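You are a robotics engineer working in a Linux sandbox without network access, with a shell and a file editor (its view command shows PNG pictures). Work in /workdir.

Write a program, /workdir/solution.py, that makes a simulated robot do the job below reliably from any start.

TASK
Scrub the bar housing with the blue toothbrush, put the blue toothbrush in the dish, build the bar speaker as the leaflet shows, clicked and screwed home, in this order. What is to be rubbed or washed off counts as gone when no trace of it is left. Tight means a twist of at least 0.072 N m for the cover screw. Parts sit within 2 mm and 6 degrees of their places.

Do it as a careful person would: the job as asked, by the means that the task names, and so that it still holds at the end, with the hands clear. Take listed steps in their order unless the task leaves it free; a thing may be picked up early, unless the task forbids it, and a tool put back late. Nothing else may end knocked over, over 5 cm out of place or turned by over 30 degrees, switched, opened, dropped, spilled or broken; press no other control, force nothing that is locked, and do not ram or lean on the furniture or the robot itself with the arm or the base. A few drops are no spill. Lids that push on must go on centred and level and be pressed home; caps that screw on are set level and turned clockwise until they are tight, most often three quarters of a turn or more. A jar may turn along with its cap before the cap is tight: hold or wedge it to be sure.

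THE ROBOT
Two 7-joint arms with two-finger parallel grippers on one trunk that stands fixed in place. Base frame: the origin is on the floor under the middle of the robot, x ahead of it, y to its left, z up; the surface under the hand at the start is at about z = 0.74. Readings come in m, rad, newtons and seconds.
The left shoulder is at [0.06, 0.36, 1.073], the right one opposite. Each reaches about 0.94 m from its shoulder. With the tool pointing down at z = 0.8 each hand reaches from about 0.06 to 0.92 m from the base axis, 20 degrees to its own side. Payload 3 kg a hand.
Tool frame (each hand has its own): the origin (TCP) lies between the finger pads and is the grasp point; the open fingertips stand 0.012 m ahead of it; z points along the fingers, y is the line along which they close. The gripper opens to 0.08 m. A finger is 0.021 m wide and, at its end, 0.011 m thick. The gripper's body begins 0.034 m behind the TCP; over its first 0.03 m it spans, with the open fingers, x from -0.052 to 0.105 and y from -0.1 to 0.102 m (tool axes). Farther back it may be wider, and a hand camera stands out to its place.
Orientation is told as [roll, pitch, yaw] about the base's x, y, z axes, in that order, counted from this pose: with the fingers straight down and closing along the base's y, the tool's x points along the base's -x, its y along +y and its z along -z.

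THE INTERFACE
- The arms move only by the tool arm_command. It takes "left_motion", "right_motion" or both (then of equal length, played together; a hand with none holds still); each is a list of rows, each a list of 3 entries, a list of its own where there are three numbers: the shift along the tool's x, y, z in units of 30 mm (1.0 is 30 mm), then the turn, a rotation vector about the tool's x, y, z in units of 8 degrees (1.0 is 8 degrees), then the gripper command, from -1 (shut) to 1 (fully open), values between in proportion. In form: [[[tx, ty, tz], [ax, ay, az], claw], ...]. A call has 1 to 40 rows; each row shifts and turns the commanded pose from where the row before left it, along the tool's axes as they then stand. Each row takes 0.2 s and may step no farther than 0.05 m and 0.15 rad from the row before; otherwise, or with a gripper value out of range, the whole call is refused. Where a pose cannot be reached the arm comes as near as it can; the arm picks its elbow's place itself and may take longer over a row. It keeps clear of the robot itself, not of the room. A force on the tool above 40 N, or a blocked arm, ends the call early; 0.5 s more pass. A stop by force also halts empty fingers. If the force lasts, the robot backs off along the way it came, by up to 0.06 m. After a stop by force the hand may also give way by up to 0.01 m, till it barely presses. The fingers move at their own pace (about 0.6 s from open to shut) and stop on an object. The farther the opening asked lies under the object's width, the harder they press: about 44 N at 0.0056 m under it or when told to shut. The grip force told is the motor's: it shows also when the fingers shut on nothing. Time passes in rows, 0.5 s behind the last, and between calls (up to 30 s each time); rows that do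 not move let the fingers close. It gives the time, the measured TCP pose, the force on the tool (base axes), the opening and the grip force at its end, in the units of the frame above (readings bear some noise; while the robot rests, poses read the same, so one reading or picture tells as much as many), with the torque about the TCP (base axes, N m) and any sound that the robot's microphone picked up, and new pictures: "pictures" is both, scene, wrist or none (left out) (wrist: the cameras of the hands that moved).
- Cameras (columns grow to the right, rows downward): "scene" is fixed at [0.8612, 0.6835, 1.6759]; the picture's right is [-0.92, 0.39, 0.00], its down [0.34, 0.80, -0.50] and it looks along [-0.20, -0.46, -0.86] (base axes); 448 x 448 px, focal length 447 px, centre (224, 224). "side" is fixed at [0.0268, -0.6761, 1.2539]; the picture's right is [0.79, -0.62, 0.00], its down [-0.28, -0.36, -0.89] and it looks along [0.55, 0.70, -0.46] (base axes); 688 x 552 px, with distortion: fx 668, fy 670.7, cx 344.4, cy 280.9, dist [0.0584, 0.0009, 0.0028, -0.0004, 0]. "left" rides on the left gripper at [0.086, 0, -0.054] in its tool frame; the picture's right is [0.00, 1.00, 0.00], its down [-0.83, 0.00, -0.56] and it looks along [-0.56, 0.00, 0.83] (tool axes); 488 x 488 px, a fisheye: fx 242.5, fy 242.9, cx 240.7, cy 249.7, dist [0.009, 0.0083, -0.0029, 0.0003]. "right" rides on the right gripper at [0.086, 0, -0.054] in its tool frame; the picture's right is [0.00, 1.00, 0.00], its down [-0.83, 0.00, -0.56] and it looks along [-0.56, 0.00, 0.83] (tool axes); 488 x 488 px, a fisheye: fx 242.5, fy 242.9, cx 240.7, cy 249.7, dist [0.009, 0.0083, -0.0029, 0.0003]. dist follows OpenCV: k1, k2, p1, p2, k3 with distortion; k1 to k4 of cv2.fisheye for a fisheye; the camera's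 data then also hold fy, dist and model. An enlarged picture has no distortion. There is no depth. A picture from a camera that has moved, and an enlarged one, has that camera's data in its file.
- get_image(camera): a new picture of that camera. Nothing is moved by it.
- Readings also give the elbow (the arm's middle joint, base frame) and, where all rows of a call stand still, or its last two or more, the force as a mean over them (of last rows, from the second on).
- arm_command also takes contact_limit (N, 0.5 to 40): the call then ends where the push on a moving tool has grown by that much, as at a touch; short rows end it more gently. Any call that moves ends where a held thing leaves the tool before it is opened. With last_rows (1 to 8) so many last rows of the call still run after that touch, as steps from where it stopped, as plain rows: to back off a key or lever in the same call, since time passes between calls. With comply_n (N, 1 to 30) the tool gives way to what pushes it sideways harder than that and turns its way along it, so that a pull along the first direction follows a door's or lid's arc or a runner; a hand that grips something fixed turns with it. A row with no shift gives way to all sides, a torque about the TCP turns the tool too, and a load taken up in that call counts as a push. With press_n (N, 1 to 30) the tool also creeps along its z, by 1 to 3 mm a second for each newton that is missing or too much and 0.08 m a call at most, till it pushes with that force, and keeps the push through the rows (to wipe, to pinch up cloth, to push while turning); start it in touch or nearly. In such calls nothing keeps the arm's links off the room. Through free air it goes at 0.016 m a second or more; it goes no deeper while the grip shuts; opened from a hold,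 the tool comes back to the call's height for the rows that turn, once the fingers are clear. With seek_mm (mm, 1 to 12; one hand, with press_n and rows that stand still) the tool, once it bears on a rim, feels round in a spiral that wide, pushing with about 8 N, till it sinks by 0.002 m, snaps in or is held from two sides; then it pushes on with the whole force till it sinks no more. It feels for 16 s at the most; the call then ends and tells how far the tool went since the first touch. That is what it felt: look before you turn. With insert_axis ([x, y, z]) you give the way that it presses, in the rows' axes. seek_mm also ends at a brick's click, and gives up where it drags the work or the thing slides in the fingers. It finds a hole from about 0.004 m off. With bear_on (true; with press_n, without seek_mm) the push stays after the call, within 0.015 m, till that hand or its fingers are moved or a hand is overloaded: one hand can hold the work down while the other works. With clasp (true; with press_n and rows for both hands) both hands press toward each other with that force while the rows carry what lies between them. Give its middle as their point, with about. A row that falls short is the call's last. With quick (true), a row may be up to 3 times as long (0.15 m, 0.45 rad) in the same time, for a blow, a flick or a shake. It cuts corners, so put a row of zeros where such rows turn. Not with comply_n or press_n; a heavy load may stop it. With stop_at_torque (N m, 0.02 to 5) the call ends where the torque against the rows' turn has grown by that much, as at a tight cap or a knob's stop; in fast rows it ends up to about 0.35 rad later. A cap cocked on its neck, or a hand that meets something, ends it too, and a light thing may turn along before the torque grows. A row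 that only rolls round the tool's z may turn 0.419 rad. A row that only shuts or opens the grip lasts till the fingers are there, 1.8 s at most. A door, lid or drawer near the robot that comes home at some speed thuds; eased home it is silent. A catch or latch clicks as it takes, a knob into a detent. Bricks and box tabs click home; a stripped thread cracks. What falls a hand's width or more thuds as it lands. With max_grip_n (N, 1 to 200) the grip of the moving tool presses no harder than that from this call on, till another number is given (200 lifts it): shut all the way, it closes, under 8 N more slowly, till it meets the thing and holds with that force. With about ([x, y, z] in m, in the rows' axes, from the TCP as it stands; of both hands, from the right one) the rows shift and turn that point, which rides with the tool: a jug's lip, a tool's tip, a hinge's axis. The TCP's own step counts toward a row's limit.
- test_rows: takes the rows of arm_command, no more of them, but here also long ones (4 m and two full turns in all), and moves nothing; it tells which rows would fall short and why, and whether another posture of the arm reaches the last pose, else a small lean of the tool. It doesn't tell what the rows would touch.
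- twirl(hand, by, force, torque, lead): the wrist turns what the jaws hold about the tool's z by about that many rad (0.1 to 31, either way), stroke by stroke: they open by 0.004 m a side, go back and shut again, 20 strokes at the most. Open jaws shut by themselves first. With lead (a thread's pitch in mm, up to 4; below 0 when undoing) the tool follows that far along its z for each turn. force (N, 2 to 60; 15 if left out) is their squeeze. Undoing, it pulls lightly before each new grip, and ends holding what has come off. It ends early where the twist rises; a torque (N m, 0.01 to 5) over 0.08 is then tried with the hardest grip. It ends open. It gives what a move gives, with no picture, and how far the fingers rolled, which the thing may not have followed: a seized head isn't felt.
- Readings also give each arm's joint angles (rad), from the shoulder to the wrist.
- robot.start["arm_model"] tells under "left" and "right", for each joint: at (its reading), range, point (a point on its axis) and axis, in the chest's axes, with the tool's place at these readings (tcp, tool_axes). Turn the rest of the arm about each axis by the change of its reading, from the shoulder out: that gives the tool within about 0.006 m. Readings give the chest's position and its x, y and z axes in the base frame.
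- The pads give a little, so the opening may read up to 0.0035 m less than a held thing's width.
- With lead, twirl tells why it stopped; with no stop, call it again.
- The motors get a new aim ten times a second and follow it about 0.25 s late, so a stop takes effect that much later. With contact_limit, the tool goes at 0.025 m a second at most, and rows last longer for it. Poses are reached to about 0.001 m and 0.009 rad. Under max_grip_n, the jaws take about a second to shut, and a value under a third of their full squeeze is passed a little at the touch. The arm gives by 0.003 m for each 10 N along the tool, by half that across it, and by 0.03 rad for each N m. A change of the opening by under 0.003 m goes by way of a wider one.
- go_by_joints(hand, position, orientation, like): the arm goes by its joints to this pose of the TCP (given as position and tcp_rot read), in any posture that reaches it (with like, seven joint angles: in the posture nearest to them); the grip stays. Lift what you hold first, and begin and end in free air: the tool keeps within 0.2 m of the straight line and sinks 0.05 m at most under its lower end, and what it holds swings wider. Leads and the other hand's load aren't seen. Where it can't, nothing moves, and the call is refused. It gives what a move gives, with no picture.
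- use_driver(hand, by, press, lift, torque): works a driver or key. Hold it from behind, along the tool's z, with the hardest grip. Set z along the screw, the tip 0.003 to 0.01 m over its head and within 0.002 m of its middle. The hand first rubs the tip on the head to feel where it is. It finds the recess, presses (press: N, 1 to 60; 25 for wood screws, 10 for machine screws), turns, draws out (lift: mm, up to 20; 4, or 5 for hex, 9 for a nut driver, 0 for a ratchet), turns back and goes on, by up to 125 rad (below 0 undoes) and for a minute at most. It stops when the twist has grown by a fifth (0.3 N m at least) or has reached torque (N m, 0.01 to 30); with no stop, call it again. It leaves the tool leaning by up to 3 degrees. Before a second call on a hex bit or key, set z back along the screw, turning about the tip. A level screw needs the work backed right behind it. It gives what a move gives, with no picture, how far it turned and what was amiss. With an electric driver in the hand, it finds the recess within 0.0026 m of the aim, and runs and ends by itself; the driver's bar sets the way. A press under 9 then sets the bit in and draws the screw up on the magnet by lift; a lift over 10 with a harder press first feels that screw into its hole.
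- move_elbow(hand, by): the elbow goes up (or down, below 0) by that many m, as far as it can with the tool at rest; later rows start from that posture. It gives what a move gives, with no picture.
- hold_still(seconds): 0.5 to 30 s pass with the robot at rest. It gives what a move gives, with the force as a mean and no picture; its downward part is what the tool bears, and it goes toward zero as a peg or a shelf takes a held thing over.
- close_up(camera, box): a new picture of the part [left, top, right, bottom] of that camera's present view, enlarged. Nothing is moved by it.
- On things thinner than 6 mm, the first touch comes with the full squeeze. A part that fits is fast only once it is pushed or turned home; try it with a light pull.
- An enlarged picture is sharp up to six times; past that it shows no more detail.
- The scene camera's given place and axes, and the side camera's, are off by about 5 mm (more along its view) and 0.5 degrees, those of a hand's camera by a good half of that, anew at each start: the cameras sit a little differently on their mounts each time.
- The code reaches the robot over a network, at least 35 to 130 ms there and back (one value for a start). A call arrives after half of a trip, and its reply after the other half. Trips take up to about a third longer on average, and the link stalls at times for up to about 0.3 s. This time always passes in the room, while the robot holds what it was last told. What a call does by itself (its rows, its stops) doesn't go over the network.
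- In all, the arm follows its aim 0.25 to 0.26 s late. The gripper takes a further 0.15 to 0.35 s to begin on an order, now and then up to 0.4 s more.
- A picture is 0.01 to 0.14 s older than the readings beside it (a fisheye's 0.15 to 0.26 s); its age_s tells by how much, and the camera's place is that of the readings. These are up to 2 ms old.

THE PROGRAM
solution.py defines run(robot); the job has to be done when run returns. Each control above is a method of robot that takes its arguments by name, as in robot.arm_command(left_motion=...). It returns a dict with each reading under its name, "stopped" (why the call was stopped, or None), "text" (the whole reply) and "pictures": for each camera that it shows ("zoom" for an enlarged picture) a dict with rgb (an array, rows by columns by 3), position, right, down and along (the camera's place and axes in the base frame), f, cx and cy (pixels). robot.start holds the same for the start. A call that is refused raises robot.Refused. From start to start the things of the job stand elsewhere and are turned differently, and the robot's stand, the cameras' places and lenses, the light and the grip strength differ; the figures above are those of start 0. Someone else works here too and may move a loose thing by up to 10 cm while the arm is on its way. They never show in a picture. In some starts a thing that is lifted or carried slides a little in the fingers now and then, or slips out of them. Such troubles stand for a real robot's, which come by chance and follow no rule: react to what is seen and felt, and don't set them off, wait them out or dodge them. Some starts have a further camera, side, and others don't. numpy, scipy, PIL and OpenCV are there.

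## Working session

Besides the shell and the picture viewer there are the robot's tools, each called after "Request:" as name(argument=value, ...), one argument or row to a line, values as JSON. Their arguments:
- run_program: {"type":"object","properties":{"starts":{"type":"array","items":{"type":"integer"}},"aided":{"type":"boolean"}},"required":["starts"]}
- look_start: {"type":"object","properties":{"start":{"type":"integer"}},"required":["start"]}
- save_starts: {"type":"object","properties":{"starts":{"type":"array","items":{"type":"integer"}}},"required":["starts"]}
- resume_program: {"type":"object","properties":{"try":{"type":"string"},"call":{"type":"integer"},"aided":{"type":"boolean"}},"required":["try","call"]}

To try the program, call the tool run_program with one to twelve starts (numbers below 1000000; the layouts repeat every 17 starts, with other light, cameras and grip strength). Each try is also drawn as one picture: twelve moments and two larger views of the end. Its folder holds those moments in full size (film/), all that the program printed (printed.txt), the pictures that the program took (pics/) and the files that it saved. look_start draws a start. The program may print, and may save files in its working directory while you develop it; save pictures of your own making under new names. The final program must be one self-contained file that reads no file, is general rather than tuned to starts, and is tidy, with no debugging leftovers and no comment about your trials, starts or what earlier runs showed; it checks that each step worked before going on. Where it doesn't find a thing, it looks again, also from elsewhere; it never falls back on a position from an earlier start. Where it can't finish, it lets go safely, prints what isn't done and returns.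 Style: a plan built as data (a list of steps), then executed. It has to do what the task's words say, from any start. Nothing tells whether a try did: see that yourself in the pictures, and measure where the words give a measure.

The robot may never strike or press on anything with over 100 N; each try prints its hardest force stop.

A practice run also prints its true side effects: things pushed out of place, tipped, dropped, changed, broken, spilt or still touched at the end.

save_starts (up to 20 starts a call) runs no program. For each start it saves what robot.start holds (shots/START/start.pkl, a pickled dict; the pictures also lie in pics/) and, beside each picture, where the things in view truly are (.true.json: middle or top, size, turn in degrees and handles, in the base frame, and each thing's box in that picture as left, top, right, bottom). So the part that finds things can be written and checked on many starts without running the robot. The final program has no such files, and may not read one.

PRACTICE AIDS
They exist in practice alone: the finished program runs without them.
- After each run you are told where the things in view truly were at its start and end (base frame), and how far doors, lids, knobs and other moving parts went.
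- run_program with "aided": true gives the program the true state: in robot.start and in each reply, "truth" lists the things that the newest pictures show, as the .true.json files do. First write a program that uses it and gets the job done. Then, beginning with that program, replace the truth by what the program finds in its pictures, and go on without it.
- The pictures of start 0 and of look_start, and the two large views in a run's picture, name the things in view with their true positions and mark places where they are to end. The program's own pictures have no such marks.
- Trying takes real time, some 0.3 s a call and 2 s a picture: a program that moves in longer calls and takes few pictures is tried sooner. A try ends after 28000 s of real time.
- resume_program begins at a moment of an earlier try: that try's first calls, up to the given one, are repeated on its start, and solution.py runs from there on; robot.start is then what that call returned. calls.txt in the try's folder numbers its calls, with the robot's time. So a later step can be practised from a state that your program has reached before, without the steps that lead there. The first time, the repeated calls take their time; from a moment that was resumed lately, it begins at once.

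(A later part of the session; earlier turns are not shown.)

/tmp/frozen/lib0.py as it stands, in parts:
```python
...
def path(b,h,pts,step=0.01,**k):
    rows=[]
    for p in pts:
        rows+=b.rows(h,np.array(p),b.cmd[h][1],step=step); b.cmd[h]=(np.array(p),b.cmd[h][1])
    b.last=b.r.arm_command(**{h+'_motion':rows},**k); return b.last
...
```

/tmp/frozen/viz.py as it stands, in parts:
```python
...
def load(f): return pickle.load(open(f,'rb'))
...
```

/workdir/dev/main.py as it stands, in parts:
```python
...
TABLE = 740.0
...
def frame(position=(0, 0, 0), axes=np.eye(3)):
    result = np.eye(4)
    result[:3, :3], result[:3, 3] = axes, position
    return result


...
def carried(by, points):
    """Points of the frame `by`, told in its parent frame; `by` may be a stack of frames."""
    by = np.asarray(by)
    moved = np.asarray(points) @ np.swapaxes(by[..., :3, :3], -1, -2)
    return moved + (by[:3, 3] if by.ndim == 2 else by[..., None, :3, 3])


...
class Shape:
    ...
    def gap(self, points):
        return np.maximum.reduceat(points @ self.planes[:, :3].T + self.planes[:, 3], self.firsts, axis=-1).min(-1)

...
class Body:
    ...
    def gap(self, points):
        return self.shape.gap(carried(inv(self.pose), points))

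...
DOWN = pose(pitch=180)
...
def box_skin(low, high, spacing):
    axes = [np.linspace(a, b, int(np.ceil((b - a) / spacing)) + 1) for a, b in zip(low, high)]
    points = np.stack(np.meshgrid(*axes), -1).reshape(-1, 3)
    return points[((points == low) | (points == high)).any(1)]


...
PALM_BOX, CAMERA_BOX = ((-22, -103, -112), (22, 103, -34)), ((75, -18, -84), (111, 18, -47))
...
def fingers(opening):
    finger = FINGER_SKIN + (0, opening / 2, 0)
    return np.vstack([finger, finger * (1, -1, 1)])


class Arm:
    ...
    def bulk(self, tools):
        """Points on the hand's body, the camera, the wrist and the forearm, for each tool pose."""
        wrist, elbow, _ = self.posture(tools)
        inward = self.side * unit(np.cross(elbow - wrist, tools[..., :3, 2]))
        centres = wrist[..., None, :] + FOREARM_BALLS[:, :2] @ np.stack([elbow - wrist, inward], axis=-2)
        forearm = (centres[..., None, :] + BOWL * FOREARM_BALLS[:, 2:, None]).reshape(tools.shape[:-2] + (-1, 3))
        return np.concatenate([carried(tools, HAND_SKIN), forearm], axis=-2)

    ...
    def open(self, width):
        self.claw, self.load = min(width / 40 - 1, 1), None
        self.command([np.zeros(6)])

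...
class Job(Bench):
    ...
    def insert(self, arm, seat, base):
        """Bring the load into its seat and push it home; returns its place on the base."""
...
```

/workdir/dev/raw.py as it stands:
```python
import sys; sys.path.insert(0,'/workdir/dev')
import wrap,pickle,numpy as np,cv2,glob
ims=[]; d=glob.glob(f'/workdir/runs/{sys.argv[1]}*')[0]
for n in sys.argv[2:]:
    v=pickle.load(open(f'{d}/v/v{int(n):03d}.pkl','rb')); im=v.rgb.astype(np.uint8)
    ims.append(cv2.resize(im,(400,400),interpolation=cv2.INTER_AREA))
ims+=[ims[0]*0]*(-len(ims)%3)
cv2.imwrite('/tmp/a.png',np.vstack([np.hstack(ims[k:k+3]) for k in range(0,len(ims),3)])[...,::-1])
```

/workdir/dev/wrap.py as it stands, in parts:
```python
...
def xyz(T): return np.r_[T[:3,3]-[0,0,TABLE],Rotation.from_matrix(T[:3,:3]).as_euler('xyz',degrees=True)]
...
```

```bash
cd /workdir; grep -v "hol r\|hol l\|pic v" runs/067_start29/log.txt | awk '/STEP 18 /{f=1} f' | cut -c1-210 | head -75
```

```text
 165  336  908 STEP 18 fit the rubber foot
 166  341  911    . arm r 17 [ 485.6 -224.7   95.2] [-0.4 23.9 -0.1] F [ 0.6 -0.2 -1.4] o19.7 q21,19,-5 
 168  343  920   search rubber foot | [ 432.7 -214.1    9.    90.6   -0.    -1.9] e0.60 c0.96 q0.53 v040
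 168  343  922   grasp rubber foot right [ 0.   8.  17.5 -0.  75.  90. ] open 28 cost 12.4
 169  351  928    . arm r 1 [ 485.6 -224.4   95.1] [-0.5 23.9 -0.1] F [0.  0.1 0. ] o27.5 q21,19,-5 
 170  354  931    . arm r 13 [ 434.8 -232.1   58.5] [ -0.2 -14.9  88.2] F [-0.4  1.   0.2] o27.5 q-3,14,24 
 172  356  935   fit rubber foot [ 432.7 -214.3    9.3   89.4    0.1   -2.5] d [-0.  -0.2  0.3 -1.1  0.2 -0.5] e0.60 c0.93 o0.90 n1396  v040 v041
 173  358  937    . arm r 1 [ 432.5 -232.2   47.3] [  0.4 -14.1  87.5] F [-0.2 -0.3  0.9] o27.5 q-2,16,23 
 174  360  939    . arm r 6 conta=4 [ 432.5 -230.6   17.3] [  0.3 -14.1  87.5] F [ 0.5 -0.6 -1.1] o27.5 q-5,23,26 
 175  361  940    . arm r 1 [ 431.8 -231.3   17.4] [  0.3 -14.1  87.5] F [-0.4 -0.2  0.2] o27.5 q-5,23,27 
 176  362  941    . arm r 1 [ 431.8 -231.3   17.5] [  0.3 -14.1  87.5] F [-0.5  0.4 -0.9] o16.4 q-5,23,27 
 178  365  945    . arm r 3 [ 431.1 -230.4  120.4] [  0.2 -13.9  87.5] F [ 0.  -0.2 -0.7] o16.4 q0,-1,20 
 179  366  946    . go_ r 0 [ 431.3 -230.1  120.9] [  0.1 -13.9  87.5] F [0.5 0.2 0. ] o16.4 q0,-1,20 
 180  372  952    . arm r 26 [ 462.3 -170.8   91.7] [   0.4   75.2 -104.6] F [ 0.1 -0.9  0.3] o16.4 q-13,23,16 
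 181  373  953    . arm r 2 conta=6 [ 463.1 -169.7   82.6] [   0.6   75.1 -104.4] F [ 0.4 -0.2  0.7] o16.4 q-13,25,16 
 183  375  956   fit rubber foot [ 465.1 -162.2   65.6    0.5    0.1  165. ] d [-0.  -0.1  0.  -0.3  0.1  0. ] e0.69 c0.94 o1.00 n469  v042
 183  375  957   fit cover [465.3  17.6  31.4  -0.    0.   -0.1] d [ 0.3 -1.  -0.   0.   0.  -0.1] e0.70 c0.71 o1.00 n2648  v042
 184  376  958    . arm r 2 [ 462.6 -170.5   82.7] [  -0.7   75.8 -105.7] F [0.  0.2 0.4] o16.4 q-13,26,16 
 185  377  959    . arm r 2 conta=3 [ 462.9 -170.5   77.8] [  -0.7   75.8 -105.7] F [-0.5 -0.3 -1. ] o16.4 q-13,27,15 
 186  379  962    . arm r 5 conta=3 [ 462.8 -171.2   71.7] [  -0.7   75.8 -105.7] F [-0.5  0.9  1.1] o16.4 q-13,28,15 TOUCH
 187  381  969    . arm r 8 press=10 [ 462.8 -171.2   71.5] [  -0.3   76.1 -105.2] F [-1.   0.3 11.8] o16.4 q-13,28,15 
 188  383  974    . arm r 8 press=14 [ 462.8 -171.2   71.5] [  -0.2   76.3 -105.1] F [-1.8 -0.8 14.3] o16.4 q-13,28,15 
 189  386  979    . arm r 8 press=18 [ 462.9 -171.2   71.4] [  -0.1   76.3 -105. ] F [-2.1 -1.3 17.5] o16.4 q-13,28,15 
 191  388  984    . arm r 1 [ 462.4 -171.7   72.5] [  -0.8   75.8 -105.7] F [0.5 0.4 0.3] o16.4 q-13,28,15 
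 192  388  985    . arm r 1 [ 462.2 -172.4   82.8] [  -0.8   75.7 -105.8] F [0.7 0.2 0.1] o16.4 q-13,26,15 
 193  390  989    . arm r 5 [ 462.7 -170.7   92.6] [   1.3   75.6 -104.2] F [-0.4 -0.1 -0.6] o16.4 q-13,23,16 
 194  392  990    . arm r 3 conta=6 [ 462.9 -171.2   82.6] [   1.4   75.6 -104.1] F [-0.7  0.6  0.1] o16.4 q-13,25,16 
 196  393  993   fit rubber foot [ 465.1 -163.5   65.6    0.4    0.3  164.5] d [-0.  -0.1  0.  -0.3  0.1  0. ] e0.69 c0.93 o1.00 n469  v043
 196  393  994   fit cover [465.2  17.3  31.4  -0.    0.   -0.2] d [-0.1 -0.3 -0.   0.   0.  -0.1] e0.70 c0.78 o1.00 n2607  v043
 197  395  995    . arm r 2 [ 462.8 -171.    82.6] [   1.3   75.6 -104.2] F [-0.4 -0.3 -0.8] o16.4 q-13,25,16 
 198  396  996    . arm r 2 conta=3 [ 463.1 -171.2   77.8] [   1.3   75.6 -104.2] F [-0.2 -0.2 -0.1] o16.4 q-13,27,15 
 199  397  998    . arm r 5 conta=3 [ 462.8 -170.9   71.9] [   1.4   75.6 -104.2] F [-0.8  1.   0.2] o16.4 q-13,28,15 TOUCH
 200  400 1004    . arm r 8 press=10 [ 462.9 -170.9   71.7] [   1.3   75.9 -104.1] F [-1.6 -0.7 10.6] o16.4 q-13,28,15 
 201  402 1010    . arm r 8 press=14 [ 462.9 -170.9   71.6] [   1.7   76.  -103.8] F [-0.9 -1.9 13.8] o16.4 q-13,28,15 
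 202  404 1015    . arm r 8 press=18 [ 462.9 -170.9   71.6] [   1.8   76.1 -103.7] F [-0.8 -1.3 17.2] o16.4 q-13,28,15 
 204  406 1020    . arm r 1 [ 462.4 -171.4   71.9] [   0.7   75.6 -104.8] F [ 1.1  0.7 -0.4] o16.4 q-13,28,15 
 205  407 1022    . arm r 1 [ 461.8 -171.7   81.5] [   0.8   75.6 -104.7] F [ 0.3  0.  -0.1] o16.4 q-13,26,16 
 206  410 1025    . arm r 8 [ 464.6 -171.7   91.7] [  0.5  76.3 -90.1] F [ 0.3 -0.3 -0.3] o16.4 q-13,27,14 
 207  411 1026    . arm r 2 conta=6 [ 463.9 -171.6   82.3] [  0.5  76.3 -89.6] F [0.1 0.5 0.9] o16.4 q-13,29,14 
 209  412 1029   fit rubber foot [ 464.  -163.5   65.6   -0.2   -0.   179.9] d [ 0.  -0.   0.  -0.2  0.1  0. ] e0.69 c0.90 o1.00 n469  v044
 209  412 1030   fit cover [465.1  17.3  31.4  -0.    0.   -0.2] d [-0.   0.1 -0.   0.   0.   0. ] e0.65 c0.82 o1.00 n2419  v044
 210  414 1031    . arm r 2 [ 464.3 -170.8   81.5] [  0.6  76.3 -89.5] F [-0.4  1.6  0.3] o16.4 q-13,29,14 
 211  415 1032    . arm r 2 conta=3 [ 464.6 -171.8   77.9] [  0.6  76.3 -89.5] F [-0.3  0.1 -0.3] o16.4 q-13,30,13 
 212  416 1036    . arm r 6 conta=3 [ 465.2 -171.6   71.8] [  0.5  76.3 -89.5] F [-0.2  0.3  0.3] o16.4 q-13,31,13 TOUCH
 213  419 1044    . arm r 8 press=10 [ 465.3 -171.5   71.6] [  0.7  76.6 -89.3] F [-2.2 -1.6 10.3] o16.4 q-13,31,13 
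 214  421 1051    . arm r 8 press=14 [ 465.3 -171.5   71.5] [  0.8  76.7 -89.2] F [-2.8 -0.7 13.6] o16.4 q-13,31,13 
 215  423 1056    . arm r 8 press=18 [ 465.4 -171.5   71.4] [  0.9  76.8 -89.1] F [-1.9 -1.1 17.2] o16.4 q-13,32,13 
 217  425 1062    . arm r 1 [ 465.4 -171.5   71.8] [  1.1  76.2 -88.9] F [0.8 0.  0.5] o16.4 q-12,31,13 
 218  426 1063    . arm r 1 [ 464.7 -172.1   81.7] [  1.   76.1 -88.9] F [0.1 0.  0.2] o16.4 q-13,29,13 
 218  426 1063 SETBACK the rubber foot does not go home
 219  432 1072    . arm r 27 [ 432.2 -230.8   58. ] [  0.1 -13.4  87.4] F [ 0.4  0.  -1.2] o16.4 q4,13,18 
 220  434 1074    . arm r 5 conta=6 [ 430.7 -231.3   37.5] [  0.2 -13.4  87.3] F [-0.5 -1.6 -0.7] o16.4 q2,18,21 
 221  436 1077    . arm r 8 conta=3 [ 431.9 -231.3   17.6] [  0.2 -13.4  87.3] F [-0.5 -0.8  0.8] o16.4 q-1,23,23 TOUCH
 223  439 1081    . arm r 1 [ 431.9 -231.3   17.6] [  0.2 -13.4  87.3] F [0.3 0.7 0.9] o19.6 q-1,23,23 
 224  440 1082    . arm r 2 [ 431.7 -231.4   69.7] [  0.2 -13.3  87.3] F [ 0.4 -0.1  0.8] o19.6 q4,10,17 
 225  442 1084    . arm r 7 [ 459.9 -172.1   94.5] [-0.2 24.2 60.1] F [-0.3  0.8  0.7] o19.6 q38,17,-8 
 227  444 1092   search rubber foot | [ 432.7 -214.     8.9   90.4   -0.    -2.5] e0.56 c0.95 q0.49 v045
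 227  444 1094   grasp rubber foot right [ 0.   8.  17.5 -0.  75.  90. ] open 28 cost 17.4
 228  452 1100    . arm r 1 [ 459.8 -172.1   94.8] [-0.2 24.2 60.1] F [ 1.1 -0.6  0.1] o27.7 q37,17,-8 
 229  454 1103    . arm r 8 [ 432.7 -233.5   57.4] [  0.  -15.2  87.7] F [ 0.1 -0.4  0.8] o27.7 q3,13,18 
 231  456 1107   fit rubber foot [ 432.8 -214.1    9.4   89.5   -0.    -3. ] d [ 0.1 -0.1  0.4 -0.9  0.  -0.4] e0.58 c0.89 o0.90 n1483  v045 v046
 232  458 1108    . arm r 1 [ 431.8 -231.6   47.3] [ -0.1 -14.5  87.2] F [-0.3 -0.5 -0.6] o27.7 q3,16,19 
 233  460 1110    . arm r 6 conta=4 [ 431.8 -230.1   17.8] [ -0.1 -14.5  87.3] F [-0.2  0.5 -0.4] o27.7 q-0,23,23 
 234  460 1110    . arm r 1 [ 431.7 -230.2   17.8] [ -0.1 -14.5  87.3] F [ 0.4  0.4 -0.3] o27.7 q-0,23,23 
 235  462 1111    . arm r 1 [ 431.2 -230.9   17.7] [ -0.1 -14.5  87.3] F [-0.6  0.8  0. ] o16.7 q-1,23,23 
 237  470 1120    . arm r 29 [ 462.9 -171.5   91.3] [  -0.2   75.  -104.9] F [ 0.1 -0.1 -0.8] o16.7 q-14,24,17 
 238  471 1122    . arm r 3 conta=6 [ 462.8 -171.3   81.7] [   0.    75.  -104.7] F [-0.2 -0.1  0.7] o16.6 q-14,26,17 
 240  472 1125   fit rubber foot [ 464.8 -164.    64.2    0.9   -0.   165.2] d [-0.1 -0.7 -1.3 -0.8  0.2  0. ] e0.55 c0.94 o1.00 n485  v047
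 240  472 1125   fit cover [465.3  17.7  31.4  -0.    0.   -0.2] d [ 0.2  0.3 -0.   0.   0.   0. ] e0.69 c0.69 o1.00 n2610  v047
 241  474 1126    . arm r 2 [ 462.9 -171.3   81.8] [   0.    75.8 -105. ] F [-0.2  0.   0.6] o16.6 q-15,26,17 
 242  475 1127    . arm r 2 conta=3 [ 462.  -170.7   77.6] [  -0.2   75.8 -105.2] F [0.4 0.2 0.2] o16.6 q-14,27,17 
 243  477 1130    . arm r 5 conta=3 [ 463.6 -170.3   71.6] [  -0.1   75.8 -105.1] F [-0.7  0.5  0.8] o16.6 q-14,28,17 TOUCH
 244  479 1136    . arm r 8 press=10 [ 463.6 -170.3   71.4] [   0.5   76.1 -104.6] F [ 1.3 -0.9  9.8] o16.6 q-14,28,17 
 245  481 1143    . arm r 8 press=14 [ 463.6 -170.3   71.4] [   0.6   76.2 -104.5] F [ 0.6 -2.3 13.2] o16.6 q-14,28,17 
 246  483 1150    . arm r 8 press=18 [ 463.7 -170.3   71.3] [   0.4   76.3 -104.6] F [-2.8 -1.3 17.8] o16.6 q-14,29,16 
```

```bash
cd /workdir; grep -v "hol r\|hol l\|pic v" runs/067_start25/log.txt | awk '/STEP 18 /{f=1} f' | cut -c1-210 | head -48; grep "STEP\|SETB" runs/067_start25/log.txt | tail; grep "STEP\|SETB" runs/067_start29/log.txt | tail
```

```text
 193  376  965 STEP 18 fit the rubber foot
 194  381  968    . arm r 14 [ 495.4 -119.6   97.3] [ 0.1 24.3 60.4] F [-0.5  0.1 -0.2] o19.5 q50,25,-18 
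 196  382  975   search rubber foot | [ 463.7 -160.7    9.    90.8    0.     3. ] e0.68 c0.94 q0.59 v044
 196  382  977   grasp rubber foot right [ 0.   8.  17.5 -0.  75.  90. ] open 28 cost 14.3
 197  389  981    . arm r 1 [ 495.4 -119.6   97.2] [ 0.  24.3 60. ] F [-0.8 -0.6  0.2] o27.8 q50,25,-18 
 198  392  983    . arm r 10 [ 465.  -180.2   58.9] [ -0.1 -15.5  93.2] F [-0.8  0.4 -0.6] o27.8 q28,17,-1 
 199  392  983    . arm r 1 conta=6 [ 464.  -178.5   58. ] [ -0.1 -15.5  93.2] F [ 0.3  0.4 -0.2] o27.8 q28,17,-1 
 201  394  988   fit rubber foot [ 463.7 -160.8    9.4   89.8    0.     3.2] d [ 0.1 -0.1  0.4 -1.  -0.1  0.2] e0.62 c0.92 o0.90 n1464  v044 v045
 202  396  989    . arm r 1 [ 463.7 -177.9   46.8] [  0.1 -14.7  93.2] F [ 0.5 -0.9 -0.1] o27.8 q30,19,-3 
 203  398  990    . arm r 6 conta=4 [ 463.8 -177.1   17.2] [  0.1 -14.7  93.2] F [-1.4 -0.3 -0.1] o27.8 q28,25,0 
 204  398  990    . arm r 1 [ 464.  -177.    17.5] [  0.1 -14.7  93.2] F [ 0.4 -0.3  0.1] o27.8 q28,25,0 
 205  400  991    . arm r 1 [ 464.  -177.    17.4] [  0.1 -14.7  93.2] F [ 0.7 -0.7 -0.3] o16.5 q28,25,0 
 207  408 1000    . arm r 29 [ 412.8 -118.7   90.6] [  -0.4   75.  -105.2] F [0.1 0.1 0.8] o16.5 q13,20,1 
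 208  409 1001    . arm r 2 conta=6 [ 412.5 -118.8   80.3] [  -0.2   75.  -105. ] F [-0.3  0.1 -0.4] o16.5 q13,22,0 
 210  410 1005   fit rubber foot [ 414.1 -111.5   63.2    0.4   -0.1  165.2] d [-0.1 -0.5 -1.  -0.4  0.   0. ] e0.53 c0.97 o1.00 n467  v046
 210  410 1005   fit cover [414.9  68.7  31.6   0.1   0.   -0.3] d [-0.2 -0.7 -0.   0.   0.  -0.1] e0.68 c0.73 o1.00 n2568  v046
 211  412 1006    . arm r 2 [ 411.6 -120.    80.4] [  -0.2   75.  -105. ] F [ 0.7 -0.2  1.3] o16.5 q13,22,0 
 212  412 1007    . arm r 1 conta=3 [ 411.6 -120.    77.8] [  -1.3   75.3 -106.6] F [-0.2  0.2  0.8] o16.5 q13,23,0 
 213  414 1010    . arm r 5 conta=3 [ 411.9 -119.2   71.7] [  -0.8   75.2 -105.8] F [-0.2 -0.3  0.5] o16.5 q13,24,1 TOUCH
 214  416 1015    . arm r 8 press=10 [ 412.1 -119.4   71.5] [  -0.7   75.6 -105.6] F [-2.   0.8 10.3] o16.5 q12,24,0 
 215  418 1020    . arm r 8 press=14 [ 412.1 -119.4   71.5] [  -0.6   75.7 -105.5] F [-2.5 -1.  13.8] o16.5 q12,24,0 
 216  420 1025    . arm r 8 press=18 [ 412.1 -119.4   71.4] [  -0.3   75.8 -105.4] F [-1.1 -0.4 17.2] o16.5 q12,25,0 
 218  422 1030    . arm r 1 [ 412.4 -120.    71.8] [  -0.7   75.1 -105.7] F [0.  1.  0.4] o16.5 q12,24,1 
 219  423 1032    . arm r 1 [ 412.  -120.4   82. ] [  -0.7   75.1 -105.7] F [-0.3 -0.8 -0.3] o16.5 q12,22,1 
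 220  425 1035    . arm r 5 [ 411.1 -120.1   92.7] [  -0.3   75.8 -105.8] F [ 0.6 -0.4 -0.1] o16.5 q12,20,1 
 221  426 1036    . arm r 3 conta=6 [ 412.1 -119.8   81.8] [  -0.4   75.8 -105.9] F [-0.7 -1.  -0.6] o16.5 q12,22,1 
 223  428 1040   fit rubber foot [ 413.9 -112.4   64.3    0.    -0.1  164.5] d [-0.1 -0.3 -0.4 -0.4  0.1 -0. ] e0.62 c0.92 o1.00 n469  v047
 223  428 1040   fit cover [414.9  67.7  31.6   0.1   0.   -0.3] d [ 0. -1. -0.  0.  0.  0.] e0.69 c0.89 o1.00 n2544  v047
 224  429 1041    . arm r 2 [ 411.8 -119.7   81.8] [  -0.4   75.8 -105.9] F [-0.1 -0.4  0.4] o16.5 q12,22,1 
 225  430 1043    . arm r 2 conta=3 [ 412.5 -120.8   78.5] [  -0.4   75.8 -105.9] F [-0.6  0.6 -0.3] o16.5 q12,23,1 
 226  432 1046    . arm r 6 conta=3 [ 412.1 -120.1   71.5] [  -0.2   76.  -105.8] F [-0.1  0.2  0. ] o16.5 q12,25,1 TOUCH
 227  434 1053    . arm r 8 press=10 [ 412.2 -120.2   71.3] [  -0.2   76.3 -105.7] F [-1.6 -0.9 12.1] o16.5 q12,25,1 
 228  436 1060    . arm r 8 press=14 [ 412.3 -120.2   71.3] [  -0.2   76.4 -105.7] F [-2.3 -2.  14.7] o16.5 q12,25,1 
 229  439 1068    . arm r 8 press=18 [ 412.3 -120.2   71.2] [  -0.2   76.5 -105.6] F [-3.1 -2.1 18.4] o16.5 q12,25,1 
 231  440 1073    . arm r 1 [ 412.5 -120.4   73.4] [  -0.1   76.5 -105.5] F [ 0.2 -0.7 -1. ] o16.5 q12,25,1 
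 232  441 1074    . arm r 1 [ 411.4 -120.9   83.3] [  -0.2   76.5 -105.6] F [ 0.7  0.  -0.1] o16.5 q12,22,1 
 233  443 1076    . arm r 5 [ 412.1 -120.6   91.8] [  -0.5   75.8 -105.9] F [ 0.1 -0.5  0. ] o16.5 q12,20,1 
 234  444 1078    . arm r 2 conta=6 [ 412.6 -120.7   82.1] [  -0.5   75.8 -105.9] F [-0.2  0.6 -0.6] o16.5 q12,22,1 
 236  446 1081   fit rubber foot [ 413.6 -113.8   65.     0.    -0.1  164.6] d [-0.  -0.1 -0.1  0.1  0.  -0. ] e0.61 c0.95 o1.00 n468  v048
 236  446 1082   fit cover [414.8  67.5  31.6   0.1   0.   -0.3] d [-0.1 -0.3 -0.   0.   0.  -0. ] e0.69 c0.85 o1.00 n2493  v048
 237  447 1083    . arm r 2 [ 411.7 -121.    82.6] [  -0.4   75.8 -105.8] F [-0.3 -0.1  0.3] o16.5 q12,22,1 
 238  448 1084    . arm r 2 conta=3 [ 411.8 -120.6   78.3] [  -0.4   75.8 -105.8] F [-0.9  0.5 -0.7] o16.5 q12,23,1 
 239  450 1087    . arm r 6 conta=3 [ 412.1 -120.    72.8] [  -0.4   75.8 -105.8] F [ 0.  -0.5  0.8] o16.5 q12,24,1 TOUCH
 240  452 1096    . arm r 8 press=10 [ 412.4 -119.8   71.5] [  -0.4   75.9 -105.7] F [-1.  -0.8 10.4] o16.5 q12,25,1 
 241  454 1105    . arm r 8 press=14 [ 412.4 -119.8   71.4] [  -0.4   76.  -105.7] F [-2.2 -1.3 13.7] o16.5 q12,25,1 
 242  456 1113    . arm r 8 press=18 [ 412.4 -119.8   71.4] [  -0.4   76.2 -105.7] F [-2.7 -2.  17.1] o16.5 q12,25,1 
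 244  458 1120    . arm r 1 [ 411.7 -120.2   72.3] [  -0.8   75.4 -106. ] F [ 1.3  0.8 -1.8] o16.5 q12,24,1 
 245  459 1122    . arm r 1 [ 411.  -119.8   82.5] [  -0.9   75.4 -106.1] F [0.7 0.4 0.2] o16.5 q12,22,1 
  66  133  643 STEP 7 fit the main board
  99  216  732 STEP 10 fit the blue plug
 130  269  805 STEP 16 fit the cover
 165  327  901 STEP 17 fit the rubber foot
 193  376  965 STEP 18 fit the rubber foot
 245  459 1122 SETBACK the rubber foot does not go home
 303  556 1288 SETBACK the rubber foot does not go home
 361  659 1446 SETBACK the rubber foot does not go home
 422  760 1665 SETBACK the rubber foot does not go home
 479  862 1904 SETBACK the rubber foot does not go home
   0    0    0 STEP 0 look around
  65  135  652 STEP 7 fit the main board
  96  219  738 STEP 16 fit the cover
 134  278  832 STEP 17 fit the rubber foot
 165  336  908 STEP 18 fit the rubber foot
 218  426 1063 SETBACK the rubber foot does not go home
 275  523 1235 SETBACK the rubber foot does not go home
 332  629 1392 SETBACK the rubber foot does not go home
 389  728 1606 SETBACK the rubber foot does not go home
 446  834 1859 SETBACK the rubber foot does not go home
```

```bash
cd /workdir; grep -v "hol r\|hol l" runs/067_start30/log.txt | awk '/STEP 18 /{f=1} f' | cut -c1-210 | head -40; grep "STEP\|SETB" runs/067_start30/log.txt | tail -14
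```

```text
 182  365  958 STEP 18 fit the rubber foot
 183  370  960    . arm r 14 [ 715.6 -172.5   96.1] [-0.3 23.9 60.1] F [ 0.2 -0.3 -0.8] o20.4 q20,51,0 
 185  371  963   pic v044 right
 185  371  969   search rubber foot | [ 685.1 -227.1    2.1   43.7   -0.1  173.1] e0.63 c0.98 q0.56 v044
 185  371  973   grasp rubber foot right [ -2.1   7.9  21.7   0.  -10.  -75. ] open 28 cost 16.5
 186  379  977    . arm r 1 [ 715.5 -172.    96.2] [-0.3 23.9 60.2] F [-0.5  0.5  0.1] o28.0 q20,51,0 
 187  380  979    . arm r 6 [ 689.5 -218.2  137.7] [ 12.3  32.4 100.7] F [ 0.8 -0.2 -0.1] o28.0 q20,41,1 
 188  384  981    . arm r 15 conta=6 [ 688.2 -218.5   63.3] [ 12.2  32.5 100.6] F [ 0.   0.7 -0.5] o28.0 q20,48,1 
 190  386  983   pic v045 right
 190  386  986   fit rubber foot [ 685.3 -226.8    2.2   44.    -0.4  173.8] d [ 0.2  0.3  0.1 -0.3  0.3  0.7] e0.53 c0.92 o0.90 n1392  v044 v045
 191  388  988    . arm r 1 [ 688.2 -217.4   54.3] [ 12.7  32.5 101.8] F [ 0.7 -0.5 -0.3] o28.0 q20,49,1 
 192  390  990    . arm r 7 conta=4 [ 688.3 -217.1   28.9] [ 12.5  32.7 102. ] F [-1.   1.2 -1.4] o28.0 q20,52,0 TOUCH
 193  391  990    . arm r 1 [ 688.6 -218.7   58.7] [ 12.5  32.6 101.9] F [ 0.1 -0.9 -0.1] o28.0 q20,48,1 
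 193  391  990 SETBACK a finger met something beside the rubber foot
 194  394  993    . arm r 10 [ 713.9 -172.2   94.7] [ 0.3 24.1 59.7] F [-0.1  0.  -0.6] o28.0 q20,52,1 
 196  395  995   pic v046 right
 196  395 1004   search rubber foot | [ 685.  -227.1    2.1   43.6   -0.2  173.3] e0.63 c0.97 q0.56 v046
 196  395 1007   grasp rubber foot right [ -2.1   7.9  21.7   0.  -10.  -75. ] open 28 cost 21.5
 197  403 1012    . arm r 1 [ 713.8 -172.3   94.7] [ 0.3 24.1 59.8] F [-0.5  0.1 -0.5] o28.0 q20,52,1 
 198  405 1013    . arm r 6 [ 688.7 -217.8  137.4] [ 12.3  31.8 100.7] F [-0.1  0.3  0.2] o28.0 q19,41,2 
 199  409 1016    . arm r 15 conta=6 [ 688.3 -218.4   62.6] [ 12.2  31.8 100.6] F [-0.1  1.3  0.5] o28.0 q19,48,1 
 201  410 1018   pic v047 right
 201  410 1019   fit rubber foot [ 685.  -226.8    2.3   44.5   -0.4  172.3] d [-0.1  0.2  0.1 -0.9  0.3 -1. ] e0.51 c0.91 o0.90 n1365  v046 v047
 202  413 1021    . arm r 1 [ 688.1 -217.4   53.7] [ 13.   32.8 100.1] F [-0.5  0.1  0.7] o28.0 q20,50,1 
 203  414 1023    . arm r 7 conta=4 [ 689.1 -216.7   37.1] [ 12.9  32.9 100.3] F [0.1 1.8 0.4] o28.0 q20,52,1 TOUCH
 204  415 1023    . arm r 1 [ 689.3 -218.6   67.2] [ 13.   32.8 100.1] F [ 0.3 -0.4 -0.5] o28.0 q19,49,1 
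 204  415 1023 SETBACK a finger met something beside the rubber foot
 205  418 1026    . arm r 10 [ 712.9 -172.4   92.8] [ 0.4 24.1 59.5] F [0.7 0.2 0.3] o28.0 q19,52,1 
 207  420 1028   pic v048 right
 207  420 1032   search rubber foot | [ 685.1 -226.7    2.1   43.5   -0.1  174.2] e0.63 c0.98 q0.56 v048
 207  420 1034   grasp rubber foot right [ -1.4   5.   22.2   0.  -10.  -75. ] open 28 cost 20.8
 208  426 1039    . arm r 1 [ 712.9 -172.4   92.9] [ 0.4 24.1 59.6] F [ 0.4 -0.1  0.3] o28.0 q19,52,1 
 209  428 1041    . arm r 6 [ 688.3 -215.7  144.6] [ 12.2  31.6 101.3] F [-0.1 -0.2  0.3] o28.0 q19,40,2 
 210  432 1044    . arm r 17 conta=6 [ 686.9 -214.6   62.8] [ 12.2  31.7 101.2] F [-0.2 -0.5 -0.5] o28.0 q19,48,1 
 212  433 1046   pic v049 right
 212  433 1047   fit rubber foot [ 685.2 -226.7    2.1   43.9   -0.4  173.5] d [ 0.1  0.  -0.  -0.4  0.4 -0.7] e0.53 c0.93 o0.90 n1399  v048 v049
 213  435 1048    . arm r 1 [ 688.8 -214.9   52.5] [ 12.7  31.7 101. ] F [ 0.3  0.3 -0.3] o28.0 q19,50,1 
 214  438 1051    . arm r 7 conta=4 [ 687.8 -214.9   28. ] [ 13.   31.6 101.2] F [ 0.9 -0.5  1.9] o28.0 q19,52,1 TOUCH
 215  438 1052    . arm r 1 [ 687.8 -215.    56.5] [ 12.8  31.7 101.1] F [-0.5 -0.6 -0.1] o28.0 q19,49,2 
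 215  438 1052 SETBACK a finger met something beside the rubber foot
 119  250  801 STEP 16 fit the cover
 154  310  892 STEP 17 fit the rubber foot
 182  365  958 STEP 18 fit the rubber foot
 193  391  990 SETBACK a finger met something beside the rubber foot
 204  415 1023 SETBACK a finger met something beside the rubber foot
 215  438 1052 SETBACK a finger met something beside the rubber foot
 231  477 1103 SETBACK a finger met something beside the rubber foot
 242  507 1138 SETBACK a finger met something beside the rubber foot
 253  532 1171 SETBACK a finger met something beside the rubber foot
 253  532 1171 STEP 19 fit the screw
 282  578 1231 STEP 20 fit the screw
 312  624 1282 STEP 21 fit the screw
 340  674 1334 STEP 22 fit the screw
 351  709 1373 SETBACK the screw is no longer where it was seen
```

```bash
cd /workdir; python3 dev/raw.py 067_start30 44 45 46 47 48 49; python3 - <<'E'
import sys; sys.path.insert(0,'/workdir/dev')
import wrap; from wrap import *
job=pickle.load(open('/workdir/runs/067_start30/s18.pkl','rb'))[0]
for b in job.bodies: print(b.kind.name,xyz(b.pose))
E
```

```text
nest [565.8  22.1  -0.    0.1  -0.   -0.8]
housing [565.5  19.9  -0.    0.1  -0.    0. ]
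tool block [ 769.5 -315.5    0.     0.     0.1   -0.1]
leaflet [924.8  35.8  -0.    0.   -0.   -3.6]
electric driver [ 769.6 -273.5    6.     0.     0.1   -0.1]
hand driver [ 769.4 -357.5    6.     0.     0.1   -0.1]
dish [824.5 -65.5  -0.   -0.   -0.   -0.1]
main board [ 501.2 -262.2    7.4    5.1    9.4 -155.9]
toothbrush [810.  178.7   9.4   0.    0.1  -0.1]
battery [ 753.9 -499.3   -0.     0.    -0.    66.7]
bass tube [801.6 367.9  -0.    0.    0.    0. ]
bass tube [864.5 444.7   0.   -0.   -0.    0. ]
driver [642.5 349.1  -0.1  -0.   -0.  -82.5]
driver [712.2 472.4  -0.   -0.   -0.    4. ]
gasket [533.  419.4  10.8  -0.2   0.1  -0. ]
gasket [529.5 319.3  10.6   0.1  -0.1  -0. ]
blue plug [ 536.4 -453.9   -0.    -0.    -0.1 -125.1]
rubber foot [ 686.5 -226.7    2.1   43.8   -0.   178.5]
screw [ 541.  -331.3   -0.     0.     0.     0. ]
screw [ 650.7 -170.5   -0.    -0.     0.    -0. ]
screw [ 614.9 -299.6    0.    -0.     0.    -0. ]
clamp [565.4 137.7  31.4   0.1  -0.  180. ]
clamp [565.6 -98.3  31.3  -0.1  -0.1   0. ]
cover [565.7  19.3  31.3   0.   -0.1  -0.2]
rubber foot [566.6 200.2  53.5  -0.6   0.3  59.8]
```

View /tmp/a.png

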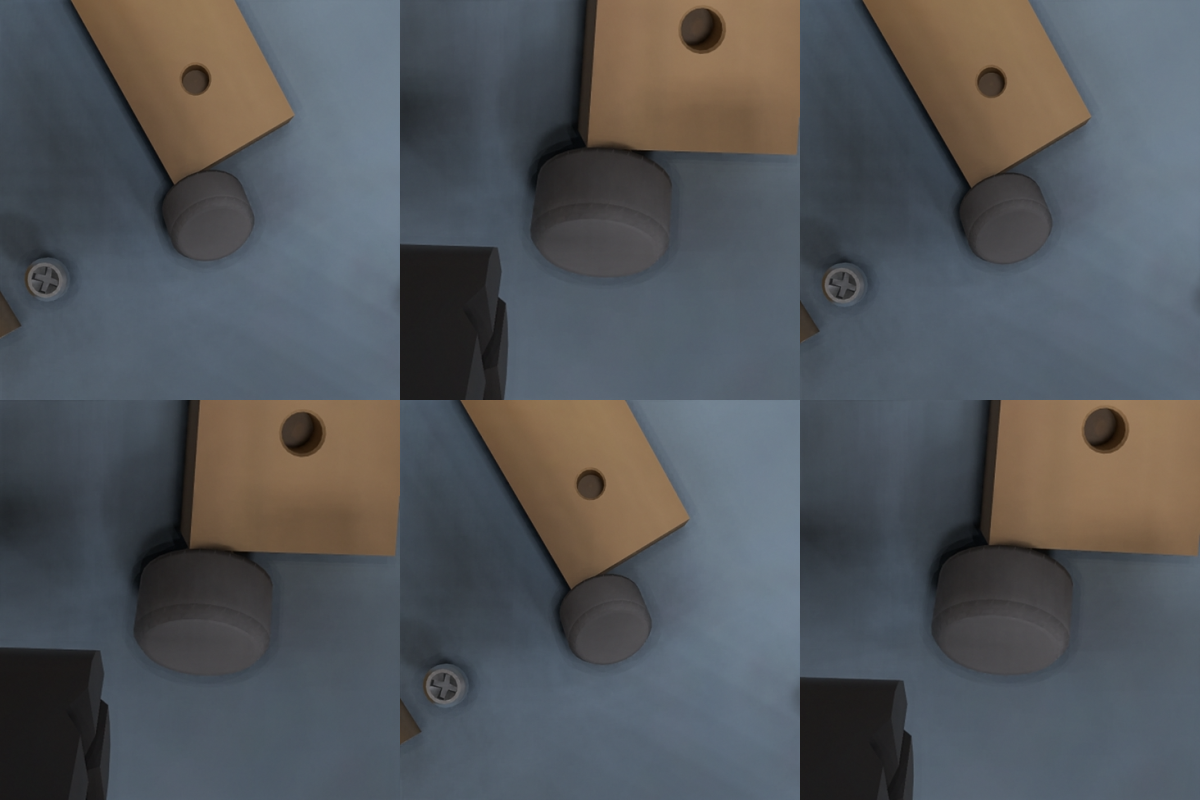

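```bash
cd /workdir; cat > /tmp/n1.py <<'E'
import sys; sys.path.insert(0,'/workdir/dev')
import wrap; from wrap import *
job=pickle.load(open('/workdir/runs/067_start30/s18.pkl','rb'))[0]
arm=job.right
for p,r in [((688.3,-217.1,28.9),(12.5,32.7,102)),((689.1,-216.7,37.1),(12.9,32.9,100.3)),((687.8,-214.9,28),(13,31.6,101.2))]:
    T=frame(np.add(p,(0,0,TABLE)),Rotation.from_euler('xyz',r,degrees=True).as_matrix())@DOWN
    pts=np.vstack([carried(T,fingers(28)),arm.bulk(T),carried(T,box_skin(*PALM_BOX,3))])
    out=[]
    for b in job.bodies:
        g=b.gap(pts); k=g.argmin()
        if g[k]<25: out.append((b.kind.name,round(float(g[k]),1),carried(inv(T),pts[k]),pts[k]-(0,0,TABLE)))
    print(p); [print('   ',*o) for o in out]
    f=carried(T,fingers(28)); print('   lowest finger',f[f[:,2].argmin()]-(0,0,TABLE))
E
OMP_NUM_THREADS=1 python3 /tmp/n1.py; grep -B3 "a finger met" runs/067_start30/log.txt | grep TOUCH | cut -c1-150
```

```text
(688.3, -217.1, 28.9)
    housing 20.4 [-22.   55.2 -34. ] [ 633.8 -184.8   55. ]
    tool block 5.3 [ 10.5 -39.  -10.7] [ 729.4 -216.3   36.2]
    electric driver 10.7 [ 99. -18. -47.] [ 728.  -270.6  117.7]
    dish 10.2 [ -22. -103.  -34.] [ 788.8 -170.8   26.2]
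    rubber foot 3.7 [ -9. -14.  12.] [ 699.2 -215.2   11.6]
    cover 6.0 [-22.  94. -37.] [ 596.1 -186.6   64.5]
   lowest finger [ 710.5 -214.2    9.5]
(689.1, -216.7, 37.1)
    tool block 4.5 [ 10.5 -39.  -10.7] [ 730.3 -217.2   44.2]
    electric driver 13.1 [ 87. -18. -47.] [ 725.7 -261.2  119.4]
    dish 17.7 [ -22. -103.  -34.] [ 791.1 -173.8   33.7]
    rubber foot 8.0 [ -9. -14.  12.] [ 700.  -215.2   19.8]
    cover 11.1 [-22.   88.1 -34. ] [ 603.7 -184.3   69.5]
   lowest finger [ 711.3 -214.6   17.6]
(687.8, -214.9, 28)
    housing 20.8 [-22.   55.2 -34. ] [ 634.2 -182.1   55.3]
    tool block 5.7 [ 10.5 -39.  -10.7] [ 729.  -215.    34.9]
    electric driver 9.4 [111. -18. -47.] [ 729.5 -280.7  121.7]
    dish 9.0 [ -22. -103.  -34.] [ 789.1 -170.4   25. ]
    rubber foot 3.5 [ -4.5 -14.   12. ] [ 699.3 -216.6   13. ]
    cover 4.1 [-22.  94. -34.] [ 596.3 -184.9   62.7]
   lowest finger [ 709.8 -212.     8.4]
 192  390  990    . arm r 7 conta=4 [ 688.3 -217.1   28.9] [ 12.5  32.7 102. ] F [-1.   1.2 -1.4] o28.0 q20,52,0 TOUCH
 203  414 1023    . arm r 7 conta=4 [ 689.1 -216.7   37.1] [ 12.9  32.9 100.3] F [0.1 1.8 0.4] o28.0 q20,52,1 TOUCH
 214  438 1051    . arm r 7 conta=4 [ 687.8 -214.9   28. ] [ 13.   31.6 101.2] F [ 0.9 -0.5  1.9] o28.0 q19,52,1 TOUCH
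 230  476 1102    . arm r 7 conta=4 [ 685.2 -208.8   38.6] [-11.2 -10.7 -71.9] F [-1.3  1.4  1.2] o28.0 q30,47,-16 TOUCH
 241  506 1136    . arm r 7 conta=4 [ 687.2 -215.    35.3] [ 20.1  44.7 125.1] F [0.2 0.  0.4] o28.0 q26,52,-2 TOUCH
 252  531 1170    . arm r 7 conta=4 [ 688.4 -214.2   29.6] [12.4 32.7 99.2] F [-0.5  0.   1.8] o28.0 q19,53,1 TOUCH
```

```bash
cd /workdir; ls runs/067_start30/film; grep "search screw" runs/067_start30/log.txt | cut -c1-330; awk '/STEP 22 /{f=1} f' runs/067_start30/log.txt | grep -v "hol r\|hol l" | cut -c1-200 | head -40; python3 - <<'E'
import cv2,glob,numpy as np
fs=sorted(glob.glob('/workdir/runs/067_start30/film/*.png'))
ims=[cv2.resize(cv2.imread(f)[80:330,40:290],(500,500),interpolation=cv2.INTER_CUBIC) for f in fs[7:11]]
cv2.imwrite('/tmp/a.png',np.vstack([np.hstack(ims[:2]),np.hstack(ims[2:])]))
E
```

```text
00_0s.png
01_29s.png
02_52s.png
03_96s.png
04_134s.png
05_202s.png
06_250s.png
07_318s.png
08_403s.png
09_557s.png
10_692s.png
11_814s.png
  64  136  664   search screw | [ 541.  -331.3   -0.     0.     0.     0. ] e0.49 c0.83 q0.43 | [ 650.7 -170.5   -0.    -0.     0.    -0. ] e0.47 c0.81 q0.41 | [ 614.9 -299.6    0.    -0.     0.    -0. ] e0.44 c0.77 q0.37 | [ 721.9 -225.4    9.3    0.     0.     0. ] e0.44 c0.83 q0.25 | [ 515.1 -189.8    7.2    0.     0.     0. 
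 256  538 1179   search screw | [ 540.8 -332.9    0.    -0.    -0.     0. ] e0.76 c0.91 q0.71 v057
 285  582 1240   search screw | [ 651.1 -169.9    0.    -0.     0.    -0. ] e0.85 c0.89 q0.79 v062
 315  632 1291   search screw | [ 614.8 -299.6    0.     0.     0.     0. ] e0.88 c0.85 q0.79 v067
 343  679 1341   search screw | [ 721.8 -225.8    0.    -0.    -0.     0. ] e0.77 c0.83 q0.68 v072
 354  717 1383   search screw | [ 721.8 -225.6    0.    -0.    -0.     0. ] e0.79 c0.82 q0.69 v075
 377  768 1449   search screw | [ 578.1 -530.     0.     0.    -0.    -0. ] e0.74 c0.73 q0.60 v079
 340  674 1334 STEP 22 fit the screw
 341  678 1337    . arm r 10 [ 776.5 -170.9  120.8] [-0.3  8.  45. ] F [-0.5  0.   0.3] o10.8 q14,54,2 
 343  679 1339   pic v072 right
 343  679 1341   search screw | [ 721.8 -225.8    0.    -0.    -0.     0. ] e0.77 c0.83 q0.68 v072
 343  679 1347   grasp screw right none
 343  679 1348   grasp screw left none
 344  692 1355    . arm r 14 [ 581.3 -531.6  151. ] [ 0.1 23.6 -0.1] F [-0.2  0.6 -0.6] o10.8 q-6,27,-12 
 346  694 1358   pic v073 right
 346  694 1360   grasp screw right [ -3.2   0.   20.2   0.   20.  180. ] open 19 cost 11.8
 347  697 1363    . arm r 1 [ 581.5 -531.4  151. ] [-0.1 24.1 -0.1] F [-0.1  0.   1.2] o19.0 q-5,27,-12 
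 348  702 1366    . arm r 24 [ 720.2 -225.7  171.4] [   0.3   20.4 -179.9] F [-0.8  0.8 -0.1] o19.0 q-3,27,14 
 349  708 1370    . arm r 23 conta=6 [ 718.5 -226.5   61.9] [  0.3  20.5 179.9] F [-1.1  0.4  1.2] o19.0 q3,40,6 
 351  709 1372   pic v074 right
 351  709 1373   fit screw [ 721.8 -225.8    0.    -0.    -0.     0. ] d [-0.  0. -0.  0.  0. -0.] e0.77 c0.83 o1.00 n367  v072 v074
 351  709 1373 SETBACK the screw is no longer where it was seen
 352  715 1378    . arm r 24 [ 760.3 -158.5  150.2] [-0.5  8.1 60.1] F [ 0.8 -0.5 -0.8] o19.0 q17,47,1 
 354  717 1381   pic v075 right
 354  717 1383   search screw | [ 721.8 -225.6    0.    -0.    -0.     0. ] e0.79 c0.82 q0.69 v075
 354  717 1388   grasp screw right none
 354  717 1389   grasp screw left none
 355  728 1396    . arm r 13 [ 606.9 -482.2  152.1] [-0.3 23.8 59.9] F [-0.1  0.5 -0.2] o19.0 q5,22,-13 
 357  730 1399   pic v076 right
 357  730 1403   grasp screw right [ -5.8   0.8  18.8   5.   38.  180. ] open 19 cost 14.1
 358  734 1405    . arm r 1 [ 606.9 -482.2  152.1] [-0.3 23.8 59.9] F [0.5 0.1 0.1] o19.0 q5,22,-13 
 359  738 1409    . arm r 16 [ 715.5 -223.2  156.5] [   5.3   38.1 -179.5] F [-0.8  0.5 -1. ] o19.0 q23,29,-17 
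 360  742 1412    . arm r 20 conta=6 [ 717.2 -224.5   57.9] [   5.3   38.2 -179.7] F [-0.1  0.3  0.5] o19.0 q26,44,-22 
 362  744 1415   pic v077 right
 362  744 1415   fit screw [ 721.7 -225.6    0.     0.     0.     0. ] d [-0. -0.  0.  0.  0. -0.] e0.86 c0.78 o1.00 n920  v075 v077
 363  745 1416    . arm r 1 [ 715.8 -224.5   49. ] [   5.3   38.1 -179.6] F [ 0.1 -0.1  0.5] o19.0 q25,45,-21 
 364  747 1418    . arm r 7 conta=4 [ 716.3 -224.8   18.6] [   5.3   38.1 -179.6] F [ 0.3 -0.5 -0.6] o19.0 q22,49,-16 
 365  749 1419    . arm r 1 [ 716.3 -224.8   18.6] [   5.3   38.1 -179.6] F [ 0.5 -0.8  0.2] o7.8 q22,49,-16 
 367  755 1427    . arm r 21 [ 580.8 -527.    60.3] [ 4.5 38.  75. ] F [ 1.   0.6 -0.5] o7.8 q13,35,-22 
 368  757 1429    . arm r 6 conta=6 [ 579.8 -524.2   33.5] [ 4.5 38.  75.1] F [ 0.7  0.6 -0.3] o7.8 q12,38,-22 
 370  758 1433   pic v078 right
 370  758 1433   fit screw [ 577.3 -528.8   14.9   -2.7    0.1 -107.2] d [-0.5  0.5 -0.2  0.9  2.9 -2.4] e0.74 c0.73 o1.00 n453  v078
 371  761 1436    . arm r 9 conta=3 [ 579.7 -524.8   18.4] [ 1.4 38.2 75. ] F [1.  0.4 0.3] o7.8 q14,40,-23 TOUCH
 373  764 1439    . arm r 1 [ 579.6 -524.8   18.3] [ 1.  38.6 74.8] F [-0.8  0.9  0.3] o11.1 q14,40,-23 
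 374  765 1440    . arm r 2 [ 580.1 -524.2   69.6] [ 1.  38.6 74.9] F [ 1.4  0.1 -0.7] o11.1 q15,32,-24 
 375  767 1442    . arm r 4 [ 606.4 -480.6   92.7] [-0.4 24.3 60.2] F [0.2 0.2 0.6] o11.1 q9,29,-17 
 377  768 1445   pic v079 right
```

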